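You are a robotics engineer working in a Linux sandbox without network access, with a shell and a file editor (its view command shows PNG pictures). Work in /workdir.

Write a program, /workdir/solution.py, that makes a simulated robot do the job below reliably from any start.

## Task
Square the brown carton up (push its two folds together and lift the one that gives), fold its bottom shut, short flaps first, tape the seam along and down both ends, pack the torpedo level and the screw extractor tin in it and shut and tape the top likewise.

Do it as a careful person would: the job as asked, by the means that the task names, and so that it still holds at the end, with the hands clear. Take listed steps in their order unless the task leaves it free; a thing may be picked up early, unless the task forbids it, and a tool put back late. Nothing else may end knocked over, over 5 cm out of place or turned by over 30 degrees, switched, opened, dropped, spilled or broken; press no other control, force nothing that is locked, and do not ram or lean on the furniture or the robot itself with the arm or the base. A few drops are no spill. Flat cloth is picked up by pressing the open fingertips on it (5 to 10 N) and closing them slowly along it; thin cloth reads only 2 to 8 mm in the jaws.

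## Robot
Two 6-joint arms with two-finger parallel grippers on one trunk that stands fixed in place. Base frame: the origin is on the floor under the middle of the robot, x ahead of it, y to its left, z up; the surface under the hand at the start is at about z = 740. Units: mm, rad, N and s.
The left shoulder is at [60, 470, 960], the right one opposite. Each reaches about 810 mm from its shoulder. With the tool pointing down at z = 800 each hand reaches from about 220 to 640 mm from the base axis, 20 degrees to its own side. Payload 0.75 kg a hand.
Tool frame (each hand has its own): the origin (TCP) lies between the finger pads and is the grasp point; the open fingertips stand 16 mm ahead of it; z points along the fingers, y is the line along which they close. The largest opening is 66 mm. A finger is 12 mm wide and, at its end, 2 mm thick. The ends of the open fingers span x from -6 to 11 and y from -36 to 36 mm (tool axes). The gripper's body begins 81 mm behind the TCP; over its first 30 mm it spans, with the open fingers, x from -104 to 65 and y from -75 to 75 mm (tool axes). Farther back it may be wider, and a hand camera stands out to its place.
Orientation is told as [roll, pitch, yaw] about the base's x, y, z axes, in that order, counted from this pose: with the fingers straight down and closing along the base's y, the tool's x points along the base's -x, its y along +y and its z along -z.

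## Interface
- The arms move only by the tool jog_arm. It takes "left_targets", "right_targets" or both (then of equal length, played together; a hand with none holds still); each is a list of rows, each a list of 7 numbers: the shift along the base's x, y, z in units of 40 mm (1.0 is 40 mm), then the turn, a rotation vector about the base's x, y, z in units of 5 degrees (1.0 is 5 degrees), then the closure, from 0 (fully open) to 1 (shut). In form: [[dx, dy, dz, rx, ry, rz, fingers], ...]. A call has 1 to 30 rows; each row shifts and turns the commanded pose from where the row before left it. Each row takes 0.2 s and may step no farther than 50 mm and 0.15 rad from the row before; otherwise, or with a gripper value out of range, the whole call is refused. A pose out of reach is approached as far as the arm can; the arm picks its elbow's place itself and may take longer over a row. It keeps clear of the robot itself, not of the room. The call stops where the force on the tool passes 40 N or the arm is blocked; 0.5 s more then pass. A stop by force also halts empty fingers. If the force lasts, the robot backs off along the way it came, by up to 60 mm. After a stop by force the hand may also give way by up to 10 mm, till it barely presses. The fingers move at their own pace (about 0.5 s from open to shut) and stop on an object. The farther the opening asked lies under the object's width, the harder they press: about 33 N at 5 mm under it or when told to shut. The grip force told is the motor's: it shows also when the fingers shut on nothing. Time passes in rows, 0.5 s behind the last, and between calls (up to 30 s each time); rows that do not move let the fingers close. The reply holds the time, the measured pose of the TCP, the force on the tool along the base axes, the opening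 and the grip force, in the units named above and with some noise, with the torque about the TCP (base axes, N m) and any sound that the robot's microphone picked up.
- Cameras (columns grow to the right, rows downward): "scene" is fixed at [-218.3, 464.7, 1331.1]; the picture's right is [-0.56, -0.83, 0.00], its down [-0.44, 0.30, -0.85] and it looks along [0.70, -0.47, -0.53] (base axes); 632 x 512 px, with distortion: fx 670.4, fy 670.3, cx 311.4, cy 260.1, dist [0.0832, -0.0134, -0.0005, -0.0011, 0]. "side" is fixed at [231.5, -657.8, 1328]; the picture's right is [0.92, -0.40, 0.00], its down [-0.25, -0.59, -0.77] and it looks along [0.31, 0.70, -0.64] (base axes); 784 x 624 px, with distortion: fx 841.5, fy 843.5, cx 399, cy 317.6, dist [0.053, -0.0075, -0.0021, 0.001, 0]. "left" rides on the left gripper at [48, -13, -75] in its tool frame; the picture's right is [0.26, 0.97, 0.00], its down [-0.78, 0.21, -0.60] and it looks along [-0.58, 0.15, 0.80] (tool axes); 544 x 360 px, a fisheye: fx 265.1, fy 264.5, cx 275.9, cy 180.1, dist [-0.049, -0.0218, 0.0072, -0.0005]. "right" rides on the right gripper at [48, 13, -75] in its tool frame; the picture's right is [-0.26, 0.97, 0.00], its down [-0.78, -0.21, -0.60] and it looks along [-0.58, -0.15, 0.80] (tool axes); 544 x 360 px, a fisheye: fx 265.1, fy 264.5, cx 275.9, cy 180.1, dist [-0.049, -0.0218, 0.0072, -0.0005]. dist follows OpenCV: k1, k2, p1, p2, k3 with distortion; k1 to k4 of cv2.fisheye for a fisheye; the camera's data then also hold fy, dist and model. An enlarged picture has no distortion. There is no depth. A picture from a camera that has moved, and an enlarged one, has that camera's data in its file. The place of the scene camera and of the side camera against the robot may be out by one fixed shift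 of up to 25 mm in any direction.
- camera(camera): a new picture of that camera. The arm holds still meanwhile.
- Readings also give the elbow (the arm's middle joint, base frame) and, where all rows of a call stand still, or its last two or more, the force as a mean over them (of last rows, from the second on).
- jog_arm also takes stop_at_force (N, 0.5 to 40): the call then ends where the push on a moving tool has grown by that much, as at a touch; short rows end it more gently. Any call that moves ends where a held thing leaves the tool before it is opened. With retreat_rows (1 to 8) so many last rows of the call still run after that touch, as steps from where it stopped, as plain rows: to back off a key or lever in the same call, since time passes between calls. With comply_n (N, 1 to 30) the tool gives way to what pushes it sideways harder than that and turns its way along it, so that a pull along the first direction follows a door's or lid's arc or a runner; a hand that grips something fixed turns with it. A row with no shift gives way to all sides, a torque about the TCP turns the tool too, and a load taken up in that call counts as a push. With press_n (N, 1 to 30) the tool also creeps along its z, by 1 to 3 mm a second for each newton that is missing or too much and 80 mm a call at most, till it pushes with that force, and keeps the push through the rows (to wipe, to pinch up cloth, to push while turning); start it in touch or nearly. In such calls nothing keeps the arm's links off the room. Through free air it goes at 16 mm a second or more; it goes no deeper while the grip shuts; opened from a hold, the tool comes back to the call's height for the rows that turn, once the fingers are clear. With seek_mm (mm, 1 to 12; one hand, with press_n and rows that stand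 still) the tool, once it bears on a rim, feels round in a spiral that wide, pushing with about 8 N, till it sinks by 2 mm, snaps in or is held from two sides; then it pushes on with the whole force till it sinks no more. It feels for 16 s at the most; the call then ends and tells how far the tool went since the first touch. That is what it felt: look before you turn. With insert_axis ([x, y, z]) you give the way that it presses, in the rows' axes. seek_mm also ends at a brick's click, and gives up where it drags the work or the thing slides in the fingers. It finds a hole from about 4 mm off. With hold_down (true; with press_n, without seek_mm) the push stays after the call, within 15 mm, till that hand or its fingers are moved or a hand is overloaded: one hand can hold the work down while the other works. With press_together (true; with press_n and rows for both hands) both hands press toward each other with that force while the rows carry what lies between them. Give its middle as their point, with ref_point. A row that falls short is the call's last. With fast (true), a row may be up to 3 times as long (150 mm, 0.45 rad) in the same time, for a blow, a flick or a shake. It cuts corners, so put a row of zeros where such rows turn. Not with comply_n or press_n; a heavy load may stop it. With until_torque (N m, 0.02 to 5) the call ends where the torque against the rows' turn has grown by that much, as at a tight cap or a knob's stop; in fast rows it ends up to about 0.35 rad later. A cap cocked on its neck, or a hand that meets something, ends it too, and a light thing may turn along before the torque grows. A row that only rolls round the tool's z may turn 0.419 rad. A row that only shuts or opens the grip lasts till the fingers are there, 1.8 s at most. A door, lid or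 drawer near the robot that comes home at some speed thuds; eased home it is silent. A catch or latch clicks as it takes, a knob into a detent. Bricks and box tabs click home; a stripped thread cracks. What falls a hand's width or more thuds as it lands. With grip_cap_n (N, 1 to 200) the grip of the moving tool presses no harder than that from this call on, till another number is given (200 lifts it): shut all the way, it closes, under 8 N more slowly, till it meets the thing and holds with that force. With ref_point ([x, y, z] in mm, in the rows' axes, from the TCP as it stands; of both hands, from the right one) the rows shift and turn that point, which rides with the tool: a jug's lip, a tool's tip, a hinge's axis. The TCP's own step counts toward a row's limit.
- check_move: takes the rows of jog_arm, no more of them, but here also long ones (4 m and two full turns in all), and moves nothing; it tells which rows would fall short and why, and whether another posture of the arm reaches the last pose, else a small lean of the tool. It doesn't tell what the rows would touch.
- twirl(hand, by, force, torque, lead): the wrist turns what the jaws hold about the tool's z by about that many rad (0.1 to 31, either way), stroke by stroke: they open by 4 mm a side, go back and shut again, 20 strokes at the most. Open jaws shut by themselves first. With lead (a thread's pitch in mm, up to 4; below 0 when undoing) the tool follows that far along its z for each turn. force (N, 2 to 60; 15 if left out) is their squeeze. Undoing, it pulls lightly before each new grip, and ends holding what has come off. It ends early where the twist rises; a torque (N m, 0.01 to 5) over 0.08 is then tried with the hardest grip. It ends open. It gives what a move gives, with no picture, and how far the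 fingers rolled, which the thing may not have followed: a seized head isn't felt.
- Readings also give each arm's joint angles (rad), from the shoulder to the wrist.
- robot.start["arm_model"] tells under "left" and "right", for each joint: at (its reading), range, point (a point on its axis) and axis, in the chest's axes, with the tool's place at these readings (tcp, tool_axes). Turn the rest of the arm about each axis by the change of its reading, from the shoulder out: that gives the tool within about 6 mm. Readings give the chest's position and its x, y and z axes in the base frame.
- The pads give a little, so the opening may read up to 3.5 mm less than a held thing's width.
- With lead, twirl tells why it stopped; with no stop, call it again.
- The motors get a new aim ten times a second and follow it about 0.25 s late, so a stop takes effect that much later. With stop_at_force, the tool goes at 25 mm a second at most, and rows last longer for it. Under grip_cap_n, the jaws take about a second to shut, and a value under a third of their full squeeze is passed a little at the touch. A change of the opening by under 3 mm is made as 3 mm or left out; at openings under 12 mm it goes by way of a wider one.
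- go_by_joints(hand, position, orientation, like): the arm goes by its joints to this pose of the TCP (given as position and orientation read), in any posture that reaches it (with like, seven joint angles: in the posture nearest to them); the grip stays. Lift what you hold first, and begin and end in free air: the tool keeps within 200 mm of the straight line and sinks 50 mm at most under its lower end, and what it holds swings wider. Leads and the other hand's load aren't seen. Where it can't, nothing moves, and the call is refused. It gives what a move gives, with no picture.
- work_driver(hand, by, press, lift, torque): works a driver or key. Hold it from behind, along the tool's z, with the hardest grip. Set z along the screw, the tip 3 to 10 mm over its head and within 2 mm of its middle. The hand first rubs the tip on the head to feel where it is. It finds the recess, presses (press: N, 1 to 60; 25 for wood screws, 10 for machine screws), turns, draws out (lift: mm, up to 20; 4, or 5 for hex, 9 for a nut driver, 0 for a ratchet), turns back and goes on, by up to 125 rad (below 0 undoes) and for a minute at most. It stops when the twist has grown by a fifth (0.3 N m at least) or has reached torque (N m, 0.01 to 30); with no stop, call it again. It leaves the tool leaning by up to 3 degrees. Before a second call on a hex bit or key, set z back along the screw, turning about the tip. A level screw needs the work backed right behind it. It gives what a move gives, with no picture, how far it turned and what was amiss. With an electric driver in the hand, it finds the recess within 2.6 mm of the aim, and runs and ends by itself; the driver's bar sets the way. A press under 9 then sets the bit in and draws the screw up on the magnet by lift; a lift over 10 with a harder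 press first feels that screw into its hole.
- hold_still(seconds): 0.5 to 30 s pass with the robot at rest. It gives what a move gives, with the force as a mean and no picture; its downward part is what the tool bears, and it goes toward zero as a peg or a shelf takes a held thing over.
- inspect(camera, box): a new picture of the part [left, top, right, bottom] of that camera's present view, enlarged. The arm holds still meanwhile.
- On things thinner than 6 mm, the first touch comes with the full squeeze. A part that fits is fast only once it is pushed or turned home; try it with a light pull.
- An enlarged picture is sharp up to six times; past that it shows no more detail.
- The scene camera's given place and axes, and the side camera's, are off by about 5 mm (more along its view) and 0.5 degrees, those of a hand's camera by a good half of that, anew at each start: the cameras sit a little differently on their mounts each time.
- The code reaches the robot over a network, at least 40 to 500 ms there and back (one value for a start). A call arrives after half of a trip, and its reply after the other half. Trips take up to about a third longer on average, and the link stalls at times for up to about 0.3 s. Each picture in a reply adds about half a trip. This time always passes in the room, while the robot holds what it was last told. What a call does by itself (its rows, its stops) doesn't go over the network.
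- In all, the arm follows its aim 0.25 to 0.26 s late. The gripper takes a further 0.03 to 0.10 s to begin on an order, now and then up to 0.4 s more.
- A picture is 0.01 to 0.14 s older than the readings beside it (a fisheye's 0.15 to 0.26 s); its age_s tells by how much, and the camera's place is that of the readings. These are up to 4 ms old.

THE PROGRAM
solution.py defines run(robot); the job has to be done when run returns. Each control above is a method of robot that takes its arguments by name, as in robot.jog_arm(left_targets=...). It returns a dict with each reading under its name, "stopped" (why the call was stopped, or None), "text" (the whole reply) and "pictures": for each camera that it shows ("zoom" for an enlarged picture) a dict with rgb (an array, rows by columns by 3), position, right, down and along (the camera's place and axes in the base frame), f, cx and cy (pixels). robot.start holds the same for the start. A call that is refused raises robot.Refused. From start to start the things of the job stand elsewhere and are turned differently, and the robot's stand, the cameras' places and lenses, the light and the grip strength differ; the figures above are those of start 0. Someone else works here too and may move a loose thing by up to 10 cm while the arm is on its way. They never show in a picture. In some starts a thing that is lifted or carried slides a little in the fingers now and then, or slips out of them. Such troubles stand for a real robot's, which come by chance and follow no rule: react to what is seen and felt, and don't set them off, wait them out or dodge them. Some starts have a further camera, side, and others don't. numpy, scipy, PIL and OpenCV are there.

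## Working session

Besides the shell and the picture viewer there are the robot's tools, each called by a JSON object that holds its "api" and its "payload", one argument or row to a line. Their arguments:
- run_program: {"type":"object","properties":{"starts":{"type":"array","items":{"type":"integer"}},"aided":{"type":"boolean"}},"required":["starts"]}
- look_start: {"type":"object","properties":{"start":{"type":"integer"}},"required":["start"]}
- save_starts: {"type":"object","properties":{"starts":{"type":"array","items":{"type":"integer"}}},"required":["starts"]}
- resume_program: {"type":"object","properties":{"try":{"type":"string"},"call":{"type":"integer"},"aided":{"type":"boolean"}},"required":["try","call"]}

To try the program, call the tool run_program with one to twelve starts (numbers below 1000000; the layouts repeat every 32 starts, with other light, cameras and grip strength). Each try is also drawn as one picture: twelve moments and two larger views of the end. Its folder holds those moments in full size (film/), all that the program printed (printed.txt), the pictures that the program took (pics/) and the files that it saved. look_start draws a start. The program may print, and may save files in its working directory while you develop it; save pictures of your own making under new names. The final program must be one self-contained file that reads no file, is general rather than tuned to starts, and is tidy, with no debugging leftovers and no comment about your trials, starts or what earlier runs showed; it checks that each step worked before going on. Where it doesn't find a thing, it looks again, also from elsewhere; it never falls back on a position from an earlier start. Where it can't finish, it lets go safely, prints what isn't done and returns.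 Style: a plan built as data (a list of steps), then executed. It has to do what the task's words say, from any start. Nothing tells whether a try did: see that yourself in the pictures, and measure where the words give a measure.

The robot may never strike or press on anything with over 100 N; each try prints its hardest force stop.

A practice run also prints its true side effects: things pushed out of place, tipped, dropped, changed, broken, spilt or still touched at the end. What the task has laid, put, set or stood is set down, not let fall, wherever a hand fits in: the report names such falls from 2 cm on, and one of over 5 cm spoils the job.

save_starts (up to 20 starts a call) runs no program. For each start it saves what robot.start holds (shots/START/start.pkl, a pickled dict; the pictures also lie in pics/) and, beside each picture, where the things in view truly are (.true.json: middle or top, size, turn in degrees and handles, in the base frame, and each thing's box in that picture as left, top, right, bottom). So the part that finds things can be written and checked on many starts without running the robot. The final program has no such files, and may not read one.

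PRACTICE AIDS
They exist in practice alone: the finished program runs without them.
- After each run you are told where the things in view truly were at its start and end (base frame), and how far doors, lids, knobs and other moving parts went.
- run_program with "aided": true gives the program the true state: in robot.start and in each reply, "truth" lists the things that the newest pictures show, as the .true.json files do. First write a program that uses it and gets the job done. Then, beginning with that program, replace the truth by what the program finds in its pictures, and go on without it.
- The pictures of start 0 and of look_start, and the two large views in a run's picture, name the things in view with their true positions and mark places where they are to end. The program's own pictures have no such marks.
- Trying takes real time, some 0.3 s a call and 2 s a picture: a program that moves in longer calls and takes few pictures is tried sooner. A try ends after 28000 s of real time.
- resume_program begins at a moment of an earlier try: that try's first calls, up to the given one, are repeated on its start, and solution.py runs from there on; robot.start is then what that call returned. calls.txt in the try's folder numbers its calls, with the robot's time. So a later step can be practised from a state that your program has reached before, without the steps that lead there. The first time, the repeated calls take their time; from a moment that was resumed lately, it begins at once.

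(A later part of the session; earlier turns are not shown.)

View /workdir/view/a.png

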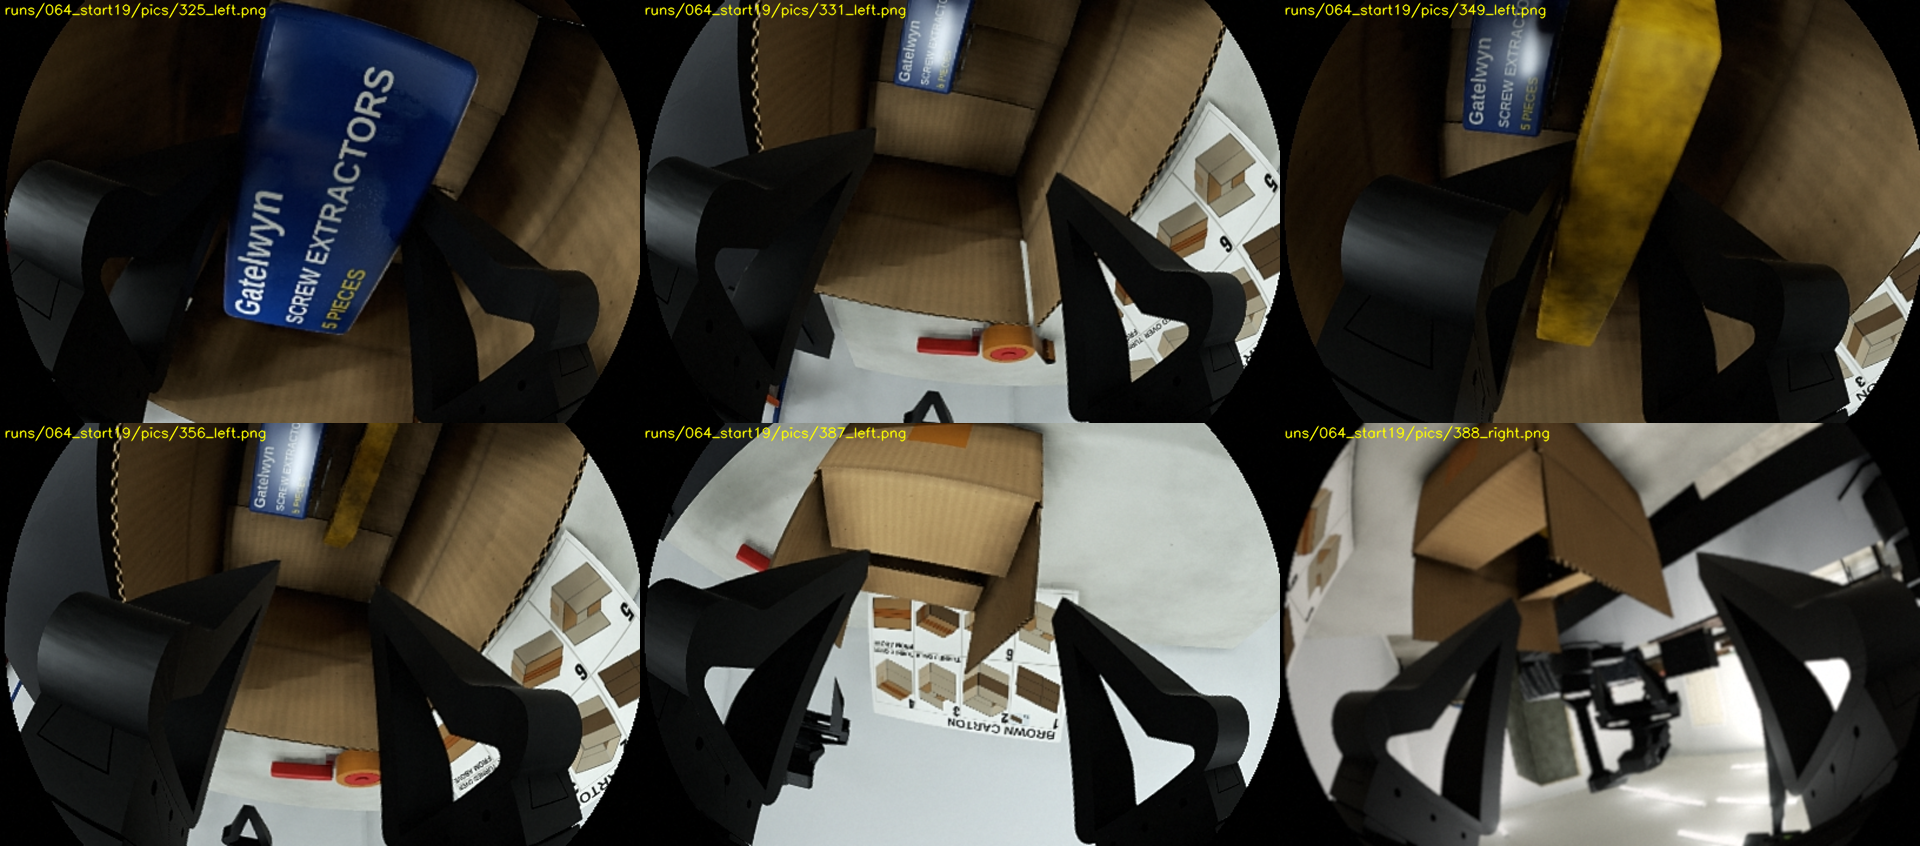

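```bash
cd /workdir && ls && wc -l dev/*.py && cat mk.sh logs.sh last.sh && cat dev/core.py
```

```text
__pycache__
dev
last.sh
logs.sh
mk.sh
old
pics
runs
shots
solution.py
start0
tools
view
  105 dev/aid.py
   78 dev/base.py
   30 dev/c1.py
  267 dev/core.py
    3 dev/e1.py
    7 dev/m.py
  125 dev/mot.py
   44 dev/s1.py
  186 dev/s2.py
  131 dev/s3.py
  101 dev/s4.py
   76 dev/s5.py
  307 dev/sight.py
   34 dev/x1.py
   48 dev/x2.py
    5 dev/x3.py
   29 dev/x4.py
   11 dev/x5.py
   24 dev/x6.py
   26 dev/x7.py
   11 dev/x8.py
 1648 total
#!/bin/bash
# usage: [R=run C=call] mk.sh parts...
cd /workdir
S=$(python3 - <<PY
import glob,os
R,C='$R','$C'
if R:
    d=sorted(glob.glob(f'runs/{R}*'))[0]; t=[float(l.split()[1]) for l in open(d+'/calls.txt') if l.split()[0]==C][0]
    L=[l.split() for f in glob.glob(d+'/**/state.txt',recursive=True) for l in open(f)]
    L=[l for l in L if float(l[0])<=t+0.15]
    print(L[-1][1] if L else '')
PY
)
(cat dev/core.py dev/sight.py; echo "STATE='$S'"; cat dev/aid.py $(for f in "$@"; do echo dev/$f.py; done)) > solution.py; python3 tools/names.py; date; echo state ${#S}
#!/bin/bash
# logs of all starts of the last call
cd /workdir; date; K=$(ls runs | sort -V | tail -1 | cut -d_ -f1)
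for R in runs/${K}_*; do echo "== $R"; cat $R/printed.txt $(find $R -name log.txt) | grep -v "${X:-zzzz}" | grep "${G:-.}" | cut -c1-${W:-190} | tail -${N:-70}; done
#!/bin/bash
# usage: last.sh [cols w n]   (montage of the last n pictures)
cd /workdir; date; R=$(ls -d runs/* | sort -V | tail -1); echo $R; cat $R/printed.txt $(find $R -name log.txt) | cut -c1-200 | tail -${N:-70}
if [ -n "$1" ]; then python3 tools/mont.py view/a.png $1 $2 $(ls $R/pics/*${G}*.png | grep -v /000_ | tail -${3:-8}); fi
from collections import namedtuple
from copy import copy
from itertools import product

import cv2
import numpy as np
from scipy.ndimage import map_coordinates
from scipy.optimize import least_squares
from scipy.spatial.transform import Rotation

# ---------------------------------------------------------------- geometry
# Poses are 4 x 4 matrices; lengths are in mm and angles in degrees unless noted.


def at(x=0.0, y=0.0, z=0.0):
    pose = np.eye(4)
    pose[:3, 3] = x, y, z
    return pose


def turn(rotvec):
    pose = np.eye(4)
    pose[:3, :3] = cv2.Rodrigues(np.asarray(rotvec, float))[0]
    return pose


def rx(angle):
    return turn([np.radians(angle), 0, 0])


def ry(angle):
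    return turn([0, np.radians(angle), 0])


def rz(angle):
    return turn([0, 0, np.radians(angle)])


def inv(pose):
    return np.linalg.inv(pose)


def place(pose):
    return pose[:3, 3]


def heading(pose):
    return np.degrees(np.arctan2(pose[1, 0], pose[0, 0]))


def carry(pose, points):
    return np.asarray(points, float) @ pose[:3, :3].T + pose[:3, 3]


def between(a, b):
    """Shift and rotation vector (rad), in base axes, that lead from pose a to pose b."""
    return place(b) - place(a), Rotation.from_matrix(b[:3, :3] @ a[:3, :3].T).as_rotvec()


def blend(a, b, part):
    shift, rotvec = between(a, b)
    pose = turn(rotvec * part) @ a
    pose[:3, 3] = place(a) + shift * part
    return pose


def sind(angle):
    return np.sin(np.radians(angle))


def cosd(angle):
    return np.cos(np.radians(angle))


def norm(vector):
    return float(np.linalg.norm(vector))


def wrap(angle, period=360.0):
    return (angle + period / 2) % period - period / 2


# ---------------------------------------------------------------- arms

HANDS = ("left", "right")
SIDE = {"left": 1, "right": -1}
TABLE = 740.0
DOWN = np.diag([-1.0, 1.0, -1.0, 1.0])
TIPS = at(z=-16)  # pose of the fingertips -> pose of the TCP
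UPPER_ARM, ELBOW_OFFSET, FOREARM, WRIST = np.hypot(300, 60), np.arctan2(60, 300), 300.0, 199.7
REACH = 590.0  # shoulder to wrist
LIMITS = np.array([[-3.05, 3.05], [-1.81, 1.22], [0.04, 3.10], [-3.05, 3.05], [-1.83, 2.19], [-3.05, 3.05]])
FRICTION = np.array([0.003, 0.014, 0.0083, 0, 0, 0])  # rad by which each joint trails its aim
STIFFNESS = np.array([150e3, 160e3, 230e3, 120e3, 120e3, 120e3])  # N mm / rad


def shoulder(hand):
    return np.array([60.0, 470.0 * SIDE[hand], 960.0])


def stretch(hand, pose):
    return norm(carry(pose, [0, 0, -WRIST]) - shoulder(hand))


def joints_for(hand, pose, bend=1):
    """The six joint angles (rad) for a TCP pose; the sign of `bend` tells which way the wrist is bent."""
    wrist = carry(pose, [0, 0, -WRIST]) - shoulder(hand)
    span = np.clip(norm(wrist), 20.0, UPPER_ARM + FOREARM - 0.5)
    swing = np.arctan2(wrist[1], wrist[0])
    lift = (np.pi / 2 - np.arctan2(wrist[2], np.hypot(*wrist[:2]))
            - np.arccos((UPPER_ARM ** 2 + span ** 2 - FOREARM ** 2) / (2 * UPPER_ARM * span)))
    elbow = np.pi - np.arccos((UPPER_ARM ** 2 + FOREARM ** 2 - span ** 2) / (2 * UPPER_ARM * FOREARM))
    m = (turn([0, np.pi / 2 - lift - elbow, 0]) @ turn([0, 0, -swing]) @ pose @ ry(-90))[:3, :3]
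    roll, pitch, spin = np.arctan2(m[1, 0], -m[2, 0]), np.arccos(np.clip(m[0, 0], -1, 1)), np.arctan2(m[0, 1], m[0, 2])
    sign, half = -SIDE[hand], np.pi * (bend < 0)
    return np.array([sign * swing, lift - ELBOW_OFFSET, elbow + ELBOW_OFFSET,
                     wrap(sign * roll + half, 2 * np.pi), pitch * np.cos(half), wrap(sign * spin + half, 2 * np.pi)])


def links(hand, q):
    """Elbow, wrist and TCP pose for six joint angles."""
    sign = -SIDE[hand]
    base = at(*shoulder(hand)) @ turn([0, 0, sign * q[0]])
    elbow = base @ turn([0, q[1] + ELBOW_OFFSET, 0]) @ at(z=UPPER_ARM)
    wrist = elbow @ turn([0, q[2] - ELBOW_OFFSET - np.pi / 2, 0]) @ at(x=FOREARM)
    tool = wrist @ turn([sign * q[3], 0, 0]) @ turn([0, q[4], 0]) @ turn([sign * q[5], 0, 0]) @ ry(90) @ at(z=WRIST)
    return place(elbow), place(wrist), tool


def give(hand, q, force, point):
    """How far the joints' aims have to lie ahead for a point of the hand to push with this force."""
    if not np.any(force):
        return np.zeros(6)
    before = carry(links(hand, q)[2], point)
    return np.array([(carry(links(hand, q + nudge)[2], point) - before) @ force / 1e-4 for nudge in np.eye(6) * 1e-4]) / STIFFNESS


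def slack(q):
    return float(np.minimum(q - LIMITS[:, 0], LIMITS[:, 1] - q).min())


class Trouble(Exception):
    """A step did not work."""


class Arms:
    """Moves the hands along paths and makes up for the friction of the soft joints."""

    def __init__(self, robot):
        self.robot = robot
        self.reply = robot.start
        self.errors = {hand: np.zeros(12) for hand in HANDS}  # of the six joints' readings and of the camera's mount
        self.aim = {hand: self.pose(hand) for hand in HANDS}
        self.lead = {hand: np.zeros(6) for hand in HANDS}
        self.push = {hand: np.zeros(3) for hand in HANDS}
        self.point = {hand: np.zeros(3) for hand in HANDS}  # that pushes, in the tool's axes
        self.grip = {hand: float(self.width(hand) < 60) for hand in HANDS}

    def pose(self, hand):
        pose = turn(Rotation.from_euler("xyz", self.reply[hand + "_orientation"]).as_rotvec()) @ DOWN
        pose[:3, 3] = self.reply[hand + "_position"]
        q = self.joints(hand)
        return links(hand, q + np.radians(self.errors[hand][:6]))[2] @ inv(links(hand, q)[2]) @ pose

    def joints(self, hand):
        return np.delete(self.reply[hand + "_joint angles"], 2)

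    def width(self, hand):
        return self.reply[hand + "_width"]

    def lag(self, hand):
        """How far the hand is held back from its aim; it pushes with about 1 N for each mm."""
        return place(self.aim[hand]) - place(self.pose(hand))

    def rows(self, hand, poses, grips, pushes):
        bend, zero = self.joints(hand)[4], np.radians(self.errors[hand][:6])
        q = joints_for(hand, self.aim[hand], bend) - zero
        sent = links(hand, q + self.lead[hand] + give(hand, q, self.push[hand], self.point[hand]))[2]
        rows = []
        for pose, grip, push in zip(poses, grips, pushes):
            beyond = stretch(hand, pose) - REACH
            if beyond > 0:
                pose = at(*(shoulder(hand) - carry(pose, [0, 0, -WRIST])) * beyond / (beyond + REACH)) @ pose
            before, q = q, joints_for(hand, pose, bend) - zero
            self.watch(hand, beyond, q, before)
            self.lead[hand] = np.clip(self.lead[hand] + 5 * (q - before), -FRICTION, FRICTION)
            target = links(hand, q + self.lead[hand] + give(hand, q, push, self.point[hand]))[2]
            shift, rotvec = between(sent, target)
            part = min(1.0, 49 / max(norm(shift), 1e-6), 0.147 / max(norm(rotvec), 1e-6))
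            sent = blend(sent, target, part)
            rows.append([float(v) for v in (*shift * part / 40, *np.degrees(rotvec * part) / 5, grip)])
            self.aim[hand] = pose
        self.grip[hand], self.push[hand] = grips[-1], pushes[-1]
        return rows

    def watch(self, hand, beyond, q, before):
        pass

    def move(self, paths, step=25.0, grip=None, push=None, touch=(), rest=0, **options):
        """Play equally long lists of poses, one list a hand, with `step` mm a row at most.

        `grip` is the closure to reach along the way. Hands named in `touch` end against something and keep
        their push. Tells whether the rows ran to their end."""
        paths = {hand: [self.aim[hand], *(path if isinstance(path, list) else [path])] for hand, path in paths.items()}
        poses = {hand: [] for hand in paths}
        for i in range(len(next(iter(paths.values()))) - 1):
            legs = [between(path[i], path[i + 1]) for path in paths.values()]
            count = int(np.ceil(max(max(norm(s) / step, norm(r) / min(0.115, step / 150), 0.1) for s, r in legs)))
            for hand, path in paths.items():
                poses[hand] += [blend(path[i], path[i + 1], (k + 1) / count) for k in range(count)]
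        rows = {}
        for hand, path in poses.items():
            end = self.grip[hand] if grip is None else grip[hand] if isinstance(grip, dict) else grip
            force = np.asarray((push or {}).get(hand, np.zeros(3)), float)
            grips = list(np.linspace(self.grip[hand], end, len(path) + 1)[1:]) + [end] * rest
            path = path + path[-1:] * rest
            pushes = [self.push[hand] + (force - self.push[hand]) * min(1, (k + 1) / min(4, len(path))) for k in range(len(path))]
            rows[hand] = self.rows(hand, path, grips, pushes)
        done = True
        for first in range(0, len(next(iter(rows.values()))), 30):
            self.reply = self.robot.jog_arm(**{hand + "_targets": r[first:first + 30] for hand, r in rows.items()}, **options)
            if self.reply["stopped"] or "out of reach" in self.reply["text"]:
                done = False
                break
        for hand in paths:
            if not done:
                self.lead[hand], self.push[hand] = np.zeros(6), np.zeros(3)
            if not done or not (hand in touch or self.push[hand].any()):
                self.aim[hand] = self.pose(hand)
        return done

    def settle(self, targets, within=2.5, tries=2):
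        """Creep the hands onto their targets in free air."""
        for _ in range(tries):
            off = {hand: pose for hand, pose in targets.items() if norm(between(self.pose(hand), pose)[0]) > within}
            if off:
                self.move(off, step=10)

    def swing(self, targets, **options):
        """Go to the targets with the joints turning evenly."""
        ends = {}
        for hand, pose in targets.items():
            bend = self.joints(hand)[4]
            ends[hand] = joints_for(hand, self.aim[hand], bend), joints_for(hand, pose, bend)
        count = 1
        while True:
            paths = {hand: [links(hand, a + (b - a) * k / count)[2] for k in range(count + 1)] for hand, (a, b) in ends.items()}
            legs = [between(a, b) for path in paths.values() for a, b in zip(path, path[1:])]
            if all(norm(s) < 38 and norm(r) < 0.11 for s, r in legs):
                return self.move({hand: path[1:] for hand, path in paths.items()}, step=40, **options)
            count += 1

    def fingers(self, hand, grip, touch=(), **options):
        self.move({hand: self.aim[hand]}, grip=grip, touch=touch, rest=2, **options)
        return self.width(hand)

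    def picture(self, camera):
        reply = self.robot.camera(camera=camera)
        self.reply = {**self.reply, **reply}
        return reply["pictures"][camera]

    def view(self, hand):
        view = View(self.picture(hand))
        view.hand, view.joints = hand, self.joints(hand)
        view.mount = inv(links(hand, view.joints)[2]) @ view.pose
        view.pose = view.corrected(self.errors[hand])
        return view
```

```bash
cd /workdir && cat dev/sight.py dev/s1.py
```

```text
# ---------------------------------------------------------------- seeing


class View:
    """One picture with its lens and the camera's pose (columns: right, down, along, position)."""

    def __init__(self, picture):
        self.rgb = np.asarray(picture["rgb"], np.float32)
        self.pose = np.eye(4)
        self.pose[:3] = np.column_stack([picture[key] for key in ("right", "down", "along", "position")])
        self.pose[:3, :3] = Rotation.from_matrix(self.pose[:3, :3]).as_matrix()
        self.focal = np.array([picture["f"], picture.get("fy", picture["f"])])
        self.centre = np.array([picture["cx"], picture["cy"]])
        self.fisheye = picture.get("model") == "fisheye"
        self.dist = np.asarray(picture.get("dist", np.zeros(5)), float)
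        smooth = cv2.GaussianBlur(self.rgb, (0, 0), 2)
        bright = smooth.min(axis=2)
        plain = (bright > 0.6 * np.percentile(bright, 95)) & (np.ptp(smooth, axis=2) < 0.3 * bright) & (smooth.max(axis=2) < 250)
        white = np.median(smooth[plain], axis=0) if plain.sum() > 500 else np.full(3, 170.0)
        self.rgb = self.rgb / white.astype(np.float32)
        smooth = cv2.GaussianBlur(self.rgb, (0, 0), 1)
        black = (smooth.max(axis=2) < 0.2) & (np.ptp(smooth, axis=2) < 0.07)
        black = cv2.morphologyEx(black.astype(np.uint8), cv2.MORPH_OPEN, np.ones((7, 7), np.uint8))
        self.hidden = cv2.dilate(black, np.ones((7, 7), np.uint8)).astype(np.float32)

    def corrected(self, errors):
        """Where a hand's camera truly was, given the errors of the joints' readings and of its mount."""
        return nudged(links(self.hand, self.joints + np.radians(errors[:6]))[2] @ self.mount, errors[6:])

    def pixels(self, points, pose=None):
        pose = self.pose if pose is None else pose
        local = (np.asarray(points, float) - place(pose)) @ pose[:3, :3]
        k = self.dist
        if self.fisheye:
            radius = np.hypot(local[..., :1], local[..., 1:2]) + 1e-9
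            angle = np.minimum(np.arctan2(radius, local[..., 2:]), 1.5)
            flat = local[..., :2] / radius * angle * np.polyval([*k[::-1], 1], angle ** 2)
        else:
            flat = local[..., :2] / np.maximum(local[..., 2:], 1.0)
            square = np.minimum((flat ** 2).sum(axis=-1, keepdims=True), 1.5)
            flat = flat * (np.polyval([k[4], k[1], k[0], 1], square) + 2 * flat @ k[[3, 2], None]) + square * k[[3, 2]]
        return flat * self.focal + self.centre

    def rays(self, pixels):
        """Directions, in the camera's axes, in which a hand's camera sees these pixels."""
        flat = (np.asarray(pixels, float) - self.centre) / self.focal
        angle = radius = np.linalg.norm(flat, axis=-1, keepdims=True) + 1e-9
        for _ in range(8):
            angle = radius / np.polyval([*self.dist[::-1], 1], angle ** 2)
        return np.concatenate([flat / radius * np.sin(angle), np.cos(angle)], axis=-1)

    def sample(self, image, pixels, outside=np.nan):
        values = map_coordinates(image, [pixels[..., 1].ravel(), pixels[..., 0].ravel()], order=1, cval=outside)
        return values.reshape(pixels.shape[:-1])

    def tint(self, colour):
        """A mix of the colours that is zero on everything grey."""
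        mix = cv2.GaussianBlur(self.rgb @ np.asarray(colour.mix, np.float32), (0, 0), 0.7)
        return colour.most * np.tanh(mix / colour.most)

    def mask(self, colour):
        """1 where the picture has this colour (a range of hues, least saturation), -1 where not, 0 on the robot."""
        hue, saturation, value = cv2.split(cv2.cvtColor(cv2.GaussianBlur(self.rgb, (0, 0), 0.8), cv2.COLOR_RGB2HSV))
        has = (np.abs(wrap(hue - colour.hue)) < colour.within) & (saturation > colour.saturation) & (value > 0.12)
        return np.where(has, 1.0, self.hidden - 1).astype(np.float32)


Colour = namedtuple("Colour", "hue within saturation mix most")
BROWN = Colour(31, 11, 0.3, (1, 0, -1), 1.0)
YELLOW = Colour(48, 9, 0.55, (-0.6, 1.6, -1), 0.25)
BLUE = Colour(222, 25, 0.35, (-1, 0, 1), 0.2)
RED = Colour(0, 13, 0.5, (1, 0, -1), 0.5)
CELL = 4.0  # of the map of the table
MAP = np.stack(np.meshgrid(np.arange(100, 860, CELL), np.arange(-860, 640, CELL), indexing="ij"), axis=-1)


def search(views, colour, size, height, yaws):
    """Where on the table a rectangle of this colour, size and height matches best: x, y, yaw and a score up to 1."""
    points = np.dstack([MAP, np.full(MAP.shape[:2], TABLE + height)])
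    votes = np.array([view.sample(view.mask(colour), view.pixels(points), 0.0) for view in views])
    votes = (votes.sum(axis=0) / np.maximum(np.abs(votes).sum(axis=0), 1)).astype(np.float32)
    span = np.arange(-(norm(size) / 2 + 24) // CELL, (norm(size) / 2 + 24) // CELL + 2) * CELL
    grid, best = np.stack(np.meshgrid(span, span, indexing="ij"), axis=-1), (0.0, 0.0, 0.0, -1.0)
    for yaw in yaws:
        beyond = (np.abs(grid @ rz(yaw)[:2, :2]) - np.array(size) / 2).max(axis=2)
        inside, around = beyond < 0, (beyond > 0) & (beyond < 24)
        scores = cv2.filter2D(votes, -1, (inside / inside.sum() - around / around.sum()) / 2, borderType=cv2.BORDER_CONSTANT)
        if scores.max() > best[3]:
            best = (*MAP[np.unravel_index(scores.argmax(), scores.shape)], yaw, float(scores.max()))
    return best


def mount_error(views):
    """How far a hand's camera sits from its told place, by the corners of the open fingertips in its pictures."""
    view, bright, rays = views[0], np.percentile([view.rgb.max(axis=2) for view in views], 70, axis=0), []
    for side in (-1, 1):
        origin = (view.pixels(FINGER_CORNER + [0, 33 * side, 0], view.mount) - 25).astype(int)
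        patch = cv2.getRectSubPix(bright.astype(np.float32), (50, 50), tuple(origin + 24.5))
        patch = cv2.resize(patch, None, fx=6, fy=6, interpolation=cv2.INTER_CUBIC)
        regions = cv2.connectedComponents((patch < 0.5 * np.percentile(patch, 75) + 0.05).astype(np.uint8))[1]
        finger = np.argwhere(regions == np.bincount(regions[regions > 0], minlength=2).argmax())[:, ::-1] / 6 - 5 / 12 + origin
        rays.append(view.mount[:3, :3] @ view.rays(finger[np.argmax(finger @ [-0.35 * side, -1])]))
    ranges = np.linalg.lstsq(np.column_stack([-rays[0], rays[1]]), [0, 66, 0], rcond=None)[0]
    error = (FINGER_CORNER - place(view.mount) - ranges @ rays / 2) @ view.mount[:3, :3]
    return error if norm(error) < 14 else np.zeros(3)


FINGER_CORNER = np.array([9.7, 0.0, 15.8])


def pierced(eye, points, faces, short=0.0):
    """Whether the rays from the eye through the points meet a face; `short`: only that far in front of the point."""
    rays = points - eye
    normal = np.cross(faces[:, 2] - faces[:, 0], faces[:, 3] - faces[:, 1])
    depth = np.einsum("fk,fk->f", faces[:, 0] - eye, normal) / (rays @ normal.T + 1e-9)
    fans = np.cross(faces - eye, np.roll(faces, -1, axis=1) - eye)
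    inside = (np.einsum("nk,fsk->nfs", rays, fans) <= 0).all(axis=2) & (depth > 0)
    if short:
        inside &= depth < 1 - short / np.linalg.norm(rays, axis=1, keepdims=True)
    return inside.any(axis=1)


class Outline:
    """Points on the edges that a view shows of a shape (an array of four-cornered faces, turning left from outside)."""

    def __init__(self, view, faces, spacing=8.0):
        eye = place(view.pose)
        normal = np.cross(faces[:, 2] - faces[:, 0], faces[:, 3] - faces[:, 1])
        normal /= np.linalg.norm(normal, axis=1, keepdims=True)
        toward = eye - faces.mean(axis=1)
        front = np.einsum("fk,fk->f", toward, normal) > 0.03 * np.linalg.norm(toward, axis=1)
        sides = np.roll(faces, -1, axis=1) - faces
        counts = np.round(np.linalg.norm(sides, axis=2) / spacing).astype(int) * front[:, None]
        self.face, self.side = np.divmod(np.repeat(np.arange(counts.size), counts.ravel()), 4)
        self.part = np.concatenate([(np.arange(n) + 0.5) / max(n, 1) for n in counts.ravel()])[:, None]
        points, along = self.points(faces), sides[self.face, self.side]
        along /= np.linalg.norm(along, axis=1, keepdims=True)
        outward = np.cross(along, eye - points)
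        outward *= np.linalg.norm(eye - points, axis=1, keepdims=True) / np.linalg.norm(outward, axis=1, keepdims=True) / view.focal[0]
        pixels = view.pixels(points)
        run = view.pixels(points + along) - pixels
        self.across = np.column_stack([-run[:, 1], run[:, 0]]) / (np.linalg.norm(run, axis=1, keepdims=True) + 1e-9)
        self.free = ~(pierced(eye, points + 3 * outward, faces[front]) | pierced(eye, points + 6 * outward, faces[front]))
        keep = ~pierced(eye, points, faces[front], short=2.0) & (view.sample(view.hidden, pixels, 1.0) < 0.5)
        for name in ("face", "side", "part", "across", "free"):
            setattr(self, name, getattr(self, name)[keep])

    def points(self, faces):
        return faces[self.face, self.side] * (1 - self.part) + faces[self.face, (self.side + 1) % 4] * self.part


def find_edges(view, tint, pixels, across, free, reach):
    """For each point, how far along `across` the picture has its edge, and how clear that edge is (0 to 1)."""
    steps = np.arange(-reach - 1.5, reach + 2, 0.5)
    lines = pixels[:, None] + steps[:, None] * across[:, None]
    along = across[:, None, ::-1] * [1.5, -1.5]
    values = sum(view.sample(tint, lines + side * along) for side in (-1, 0, 1)) / 3
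    values[view.sample(view.hidden, lines, 1.0) > 0.5] = np.nan
    drop = np.nan_to_num(values[:, :-4] - values[:, 4:])
    drop = np.where(free[:, None], drop, np.abs(drop))
    steps = steps[2:-2]
    peaks = (drop[:, 1:-1] >= drop[:, :-2]) & (drop[:, 1:-1] >= drop[:, 2:]) & (drop[:, :-2] != 0) & (drop[:, 2:] != 0)
    best = 1 + np.argmax(peaks * drop[:, 1:-1] * np.exp(-(steps[1:-1] / (1.5 * reach)) ** 2), axis=1)
    rows = np.arange(len(best))
    before, top, after = (drop[rows, best + k] for k in (-1, 0, 1))
    offset = steps[best] + np.clip(0.25 * (after - before) / np.maximum(2 * top - before - after, 1e-6), -0.25, 0.25)
    return offset, np.clip((top - 0.02) / 0.05, 0, 1) * peaks[rows, best - 1]


def nudged(pose, change):
    """The pose shifted (mm) and turned (degrees) along its own axes."""
    return pose @ at(*change[:3]) @ turn(np.radians(change[3:]))


def fit(views, shape, guess, spread, colour, cameras=None, loose=(1, 1, 1, 0.25, 0.25, 0.25), reaches=(10, 10, 6, 4, 3, 3), inner=0.0):
    """Fit shape(values) to the edges in the views.

    `spread` tells how far each value may lie from the guess and `loose` the same for the six numbers of each
    camera's pose. cameras(values) gives these poses if they depend on the values. `inner` is the weight of the
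    edges that lie within the outline."""
    size = len(guess)
    prior = np.concatenate([guess, np.zeros(6 * len(views))])
    stiff = 1 / np.concatenate([spread, np.tile(loose, len(views))]) ** 2
    state, given = prior.copy(), [view.pose for view in views]
    cameras = cameras or (lambda values: given)
    tints = [view.tint(colour) for view in views]
    views = [copy(view) for view in views]
    for reach in reaches:
        faces, poses = shape(state[:size]), cameras(state[:size])
        others = [(shape(state[:size] + nudge), cameras(state[:size] + nudge)) for nudge in 0.01 * np.eye(size)]
        slopes, offsets, weights, frees = [], [], [], []
        for i, view in enumerate(views):
            own = slice(size + 6 * i, size + 6 * i + 6)
            view.pose = nudged(poses[i], state[own])
            outline = Outline(view, faces)
            points = outline.points(faces)
            pixels = view.pixels(points)
            play = inv(poses[i]) @ view.pose
            moved = [view.pixels(outline.points(other), other_poses[i] @ play) for other, other_poses in others]
            moved += [view.pixels(points, nudged(poses[i], state[own] + nudge)) for nudge in 0.01 * np.eye(6)]
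            slope = np.zeros((len(points), len(state)))
            slope[:, np.r_[:size, own]] = np.einsum("pnk,nk->np", np.array(moved) - pixels, outline.across) / 0.01
            offset, clear = find_edges(view, tints[i], pixels, outline.across, outline.free, reach)
            slopes.append(slope), offsets.append(offset), frees.append(outline.free)
            weights.append(clear * np.where(outline.free, 1.0, inner))
        slope, offset, weight, free = (np.concatenate(part) for part in (slopes, offsets, weights, frees))
        change = np.zeros(len(state))
        for scale in (reach, reach / 2, reach / 4, reach / 4):
            trust = weight / (1 + ((offset - slope @ change) / scale) ** 2) ** 2 / 4
            sureness = slope.T @ (slope * trust[:, None]) + np.diag(stiff)
            change = np.linalg.solve(sureness, slope.T @ (trust * offset) + stiff * (prior - state))
        state += change
    agree = np.split((np.abs(offset - slope @ change) < 1.5) & (weight > 0.3) & free, np.cumsum([len(f) for f in frees])[:-1])
    shares = np.array([part.sum() / max(f.sum(), 1) for part, f in zip(agree, frees)])
    count = sum(part.sum() for part in agree)
    return Fit(state[:size], np.sqrt(np.diag(inv(sureness)))[:size], count / max(free.sum(), 1), shares, int(count))


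Fit = namedtuple("Fit", "values doubt share shares count")

# ---------------------------------------------------------------- shapes

CARD = 3.7  # thickness
LENGTH, WIDTH, FLAP = 240.0, 170.0, 87.0
HINGE_LONG, HINGE_SHORT = 50.5, 46.8  # from the middle of the walls


def sheet(corner, along, up):
    """The two faces of a piece of card."""
    face = corner + np.array([0 * up, along, along + up, up])
    half = np.cross(along, up) / norm(along) / norm(up) * CARD / 2
    return [face + half, (face - half)[::-1]]


def carton_shape(pose, skew=0.0, upper=(0, 0, 0, 0), lower=(0, 0, 0, 0)):
    """The carton about its middle, the walls along z; flap angles go near, right, far, left."""
    end, side, up = WIDTH * np.array([cosd(skew), -sind(skew), 0]), np.array([0, LENGTH, 0]), np.array([0, 0, 1.0])
    corners = np.array([side, 0 * side, end, end + side]) - (end + side) / 2
    faces = []
    for i in range(4):
        run = corners[(i + 1) % 4] - corners[i]
        along = run / norm(run)
        out = np.cross(along, up)
        corner, hinge, slot = corners[i] + out * CARD / 2, (HINGE_LONG, HINGE_SHORT)[i % 2], (0.0, 2.5)[i % 2]
        faces += sheet(corner - along * CARD / 2 - up * hinge, run + along * CARD, 2 * hinge * up)
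        for sign, angle in ((1, upper[i]), (-1, lower[i])):
            faces += sheet(corner + along * slot + sign * hinge * up, run - 2 * along * slot, FLAP * (sign * up * cosd(angle) - out * sind(angle)))
    return carry(pose, faces)


def lying_shape(x, y, yaw, skew):
    """The carton with its front wall on the table; x and y are that wall's middle."""
    return carton_shape(at(x, y, TABLE + CARD) @ rz(yaw) @ at(0, -WIDTH / 2 * sind(skew), WIDTH / 2 * cosd(skew)) @ ry(-90), skew)


def prism(ring, low, high):
    """The faces of an upright prism over a convex ring of an even number of corners."""
    floor, roof = (np.column_stack([ring, np.full(len(ring), z)]) for z in (low, high))
    faces = [[floor[i - 1], floor[i], roof[i], roof[i - 1]] for i in range(len(ring))]
    for i in range(len(ring) // 2 - 1):
        corners = [i, i + 1, -i - 2, -i - 1]
        faces += [roof[corners], floor[corners[::-1]]]
    return np.array(faces)


def oblong(length, width, cut=0.0):
    corners = np.array([[1, 1], [-1, 1], [-1, -1], [1, -1]]) * [length / 2, width / 2]
    if not cut:
        return corners
    return np.array([corner + cut * (other - corner) / norm(other - corner)
                     for i, corner in enumerate(corners) for other in (corners[i - 1], corners[i - 3])])


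def disc(radius):
    return radius * np.column_stack([cosd(np.arange(0, 360, 22.5)), sind(np.arange(0, 360, 22.5))])


# `mark` is the length, width and height of the patch of colour by which a thing is first found.
Thing = namedtuple("Thing", "name colour mark length forms")
# One way in which a thing can lie: its shape, its width between the fingers and its frame as seen from the mark.
Form = namedtuple("Form", "shape width origin")
Sighting = namedtuple("Sighting", "pose form")
TRAPEZOID = prism([[79.5, -18.5], [79.5, -5.5], [50, 18.5], [-50, 18.5], [-79.5, -5.5], [-79.5, -18.5]], -11, 11)
LEVEL = Thing("torpedo level", YELLOW, (150, 30, 20), 159,
              [Form(carry(at(z=18.5) @ rx(90), TRAPEZOID), 22, at()), Form(carry(at(z=11), TRAPEZOID), 37, at()),
               Form(carry(at(z=11), TRAPEZOID), 37, rz(180))])
TIN = Thing("screw extractor tin", BLUE, (110, 56, 20), 110, [Form(prism(oblong(110, 52, 4), 0, 30), 52, at())])
# The gun's frame lies in its roller: x points from the handle to the roller, y to the side with the roll, z along the roller.
GUN_SHAPE = np.concatenate([prism(oblong(129, 22) + [-229.5, 32], -14, 14), prism(disc(54.5) + [-104, 59.3], -24, 24)])
GUN = Thing("tape gun", RED, (130, 30, 35), 295,
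            [Form(carry(at(z=29), GUN_SHAPE), 22, rz(angle) @ at(229.5, -32)) for angle in (0, 180)])


def find(views, thing):
    """Where and how a thing lies on the table, or None if the views don't show it."""
    x, y, yaw, score = search(views, thing.colour, thing.mark[:2], thing.mark[2], range(-90, 90, 6))
    best, most = None, 0
    for form in thing.forms if score > 0.25 else ():
        rough = at(x, y, TABLE) @ rz(yaw) @ form.origin
        found = fit(views, lambda values: carry(rough @ at(*values[:2]) @ rz(values[2]), form.shape),
                    np.zeros(3), [20, 20, 10], thing.colour, reaches=(20, 14, 9, 6, 4, 3, 3))
        merit = found.share * np.sqrt(found.count) * (1.1 if form is thing.forms[0] else 1)
        if found.share > 0.5 and found.count > 15 and merit > most:
            best, most = Sighting(rough @ at(*found.values[:2]) @ rz(found.values[2]), form), merit
    return best


# x, y, z, dip, slew and roll of the poses from which the hands look at the table
LOOKOUTS = {
    "left": [(360, 90, 940, 60, 30, -50), (420, 130, 910, 100, 0, -90), (470, 330, 920, 40, 20, -90),
             (340, 40, 1000, 50, -40, -20), (440, 10, 980, 20, 0, 50), (350, 240, 940, 20, -20, 60), (420, 260, 1000, 90, 0, 0)],
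    "right": [(360, -170, 980, 80, 20, -30), (420, -150, 910, 40, 0, -50), (400, -270, 900, 100, -40, 80),
              (320, -250, 920, 50, -10, 60), (360, -440, 980, 20, 20, -60), (360, -450, 970, 30, -20, -90), (460, -520, 980, 90, 0, 0)],
}


def lookout(hand, x, y, z, dip, slew, roll):
    return at(x, y, z) @ rz(SIDE[hand] * slew) @ rx(SIDE[hand] * (dip - 90)) @ rz(roll) @ DOWN


def calibrate(views):
    """Find the flat carton and, with it as a target, the errors of both arms."""
    x, y, yaw, score = search(views, BROWN, (274, 410), 10, range(-48, 49, 3))
    guess = [*carry(at(x, y) @ rz(yaw), [0, 85, 0])[:2], yaw]
    for hand in HANDS:
        guess += [*np.zeros(6), *mount_error([view for view in views if view.hand == hand]), 0, 0, 0]
    spread = [40, 40, 10] + 2 * [1, 1, 1, 2.5, 2.5, 2.5, 0.7, 0.7, 0.7, 0.3, 0.3, 0.3]

    def cameras(values):
        return [view.corrected(values[3:].reshape(2, 12)[HANDS.index(view.hand)]) for view in views]

    return fit(views, lambda values: lying_shape(*values[:3], 88), guess, spread, BROWN, cameras,
               loose=[0.7] * 3 + [0.15] * 3, reaches=(40, 28, 18, 12, 8, 5, 3, 3)), score, guess


def survey(b):
    views = []
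    for i in range(len(LOOKOUTS["left"])):
        b.swing({hand: lookout(hand, *LOOKOUTS[hand][i]) for hand in HANDS}, rest=1)
        views += [b.view(hand) for hand in HANDS]
    found, score, guess = calibrate(views)
    print('cal', score, np.round(guess[:3]), found.values[:3], found.share, found.shares.min())
    b.errors = dict(zip(HANDS, found.values[3:].reshape(2, 12)))
    b.aim = {hand: b.pose(hand) for hand in HANDS}
    for view in views:
        view.pose = view.corrected(b.errors[view.hand])
    b.carton = at(*found.values[:2], TABLE) @ rz(found.values[2])
    b.things = {thing.name: find(views, thing) for thing in (LEVEL, TIN, GUN)}
    return views
```

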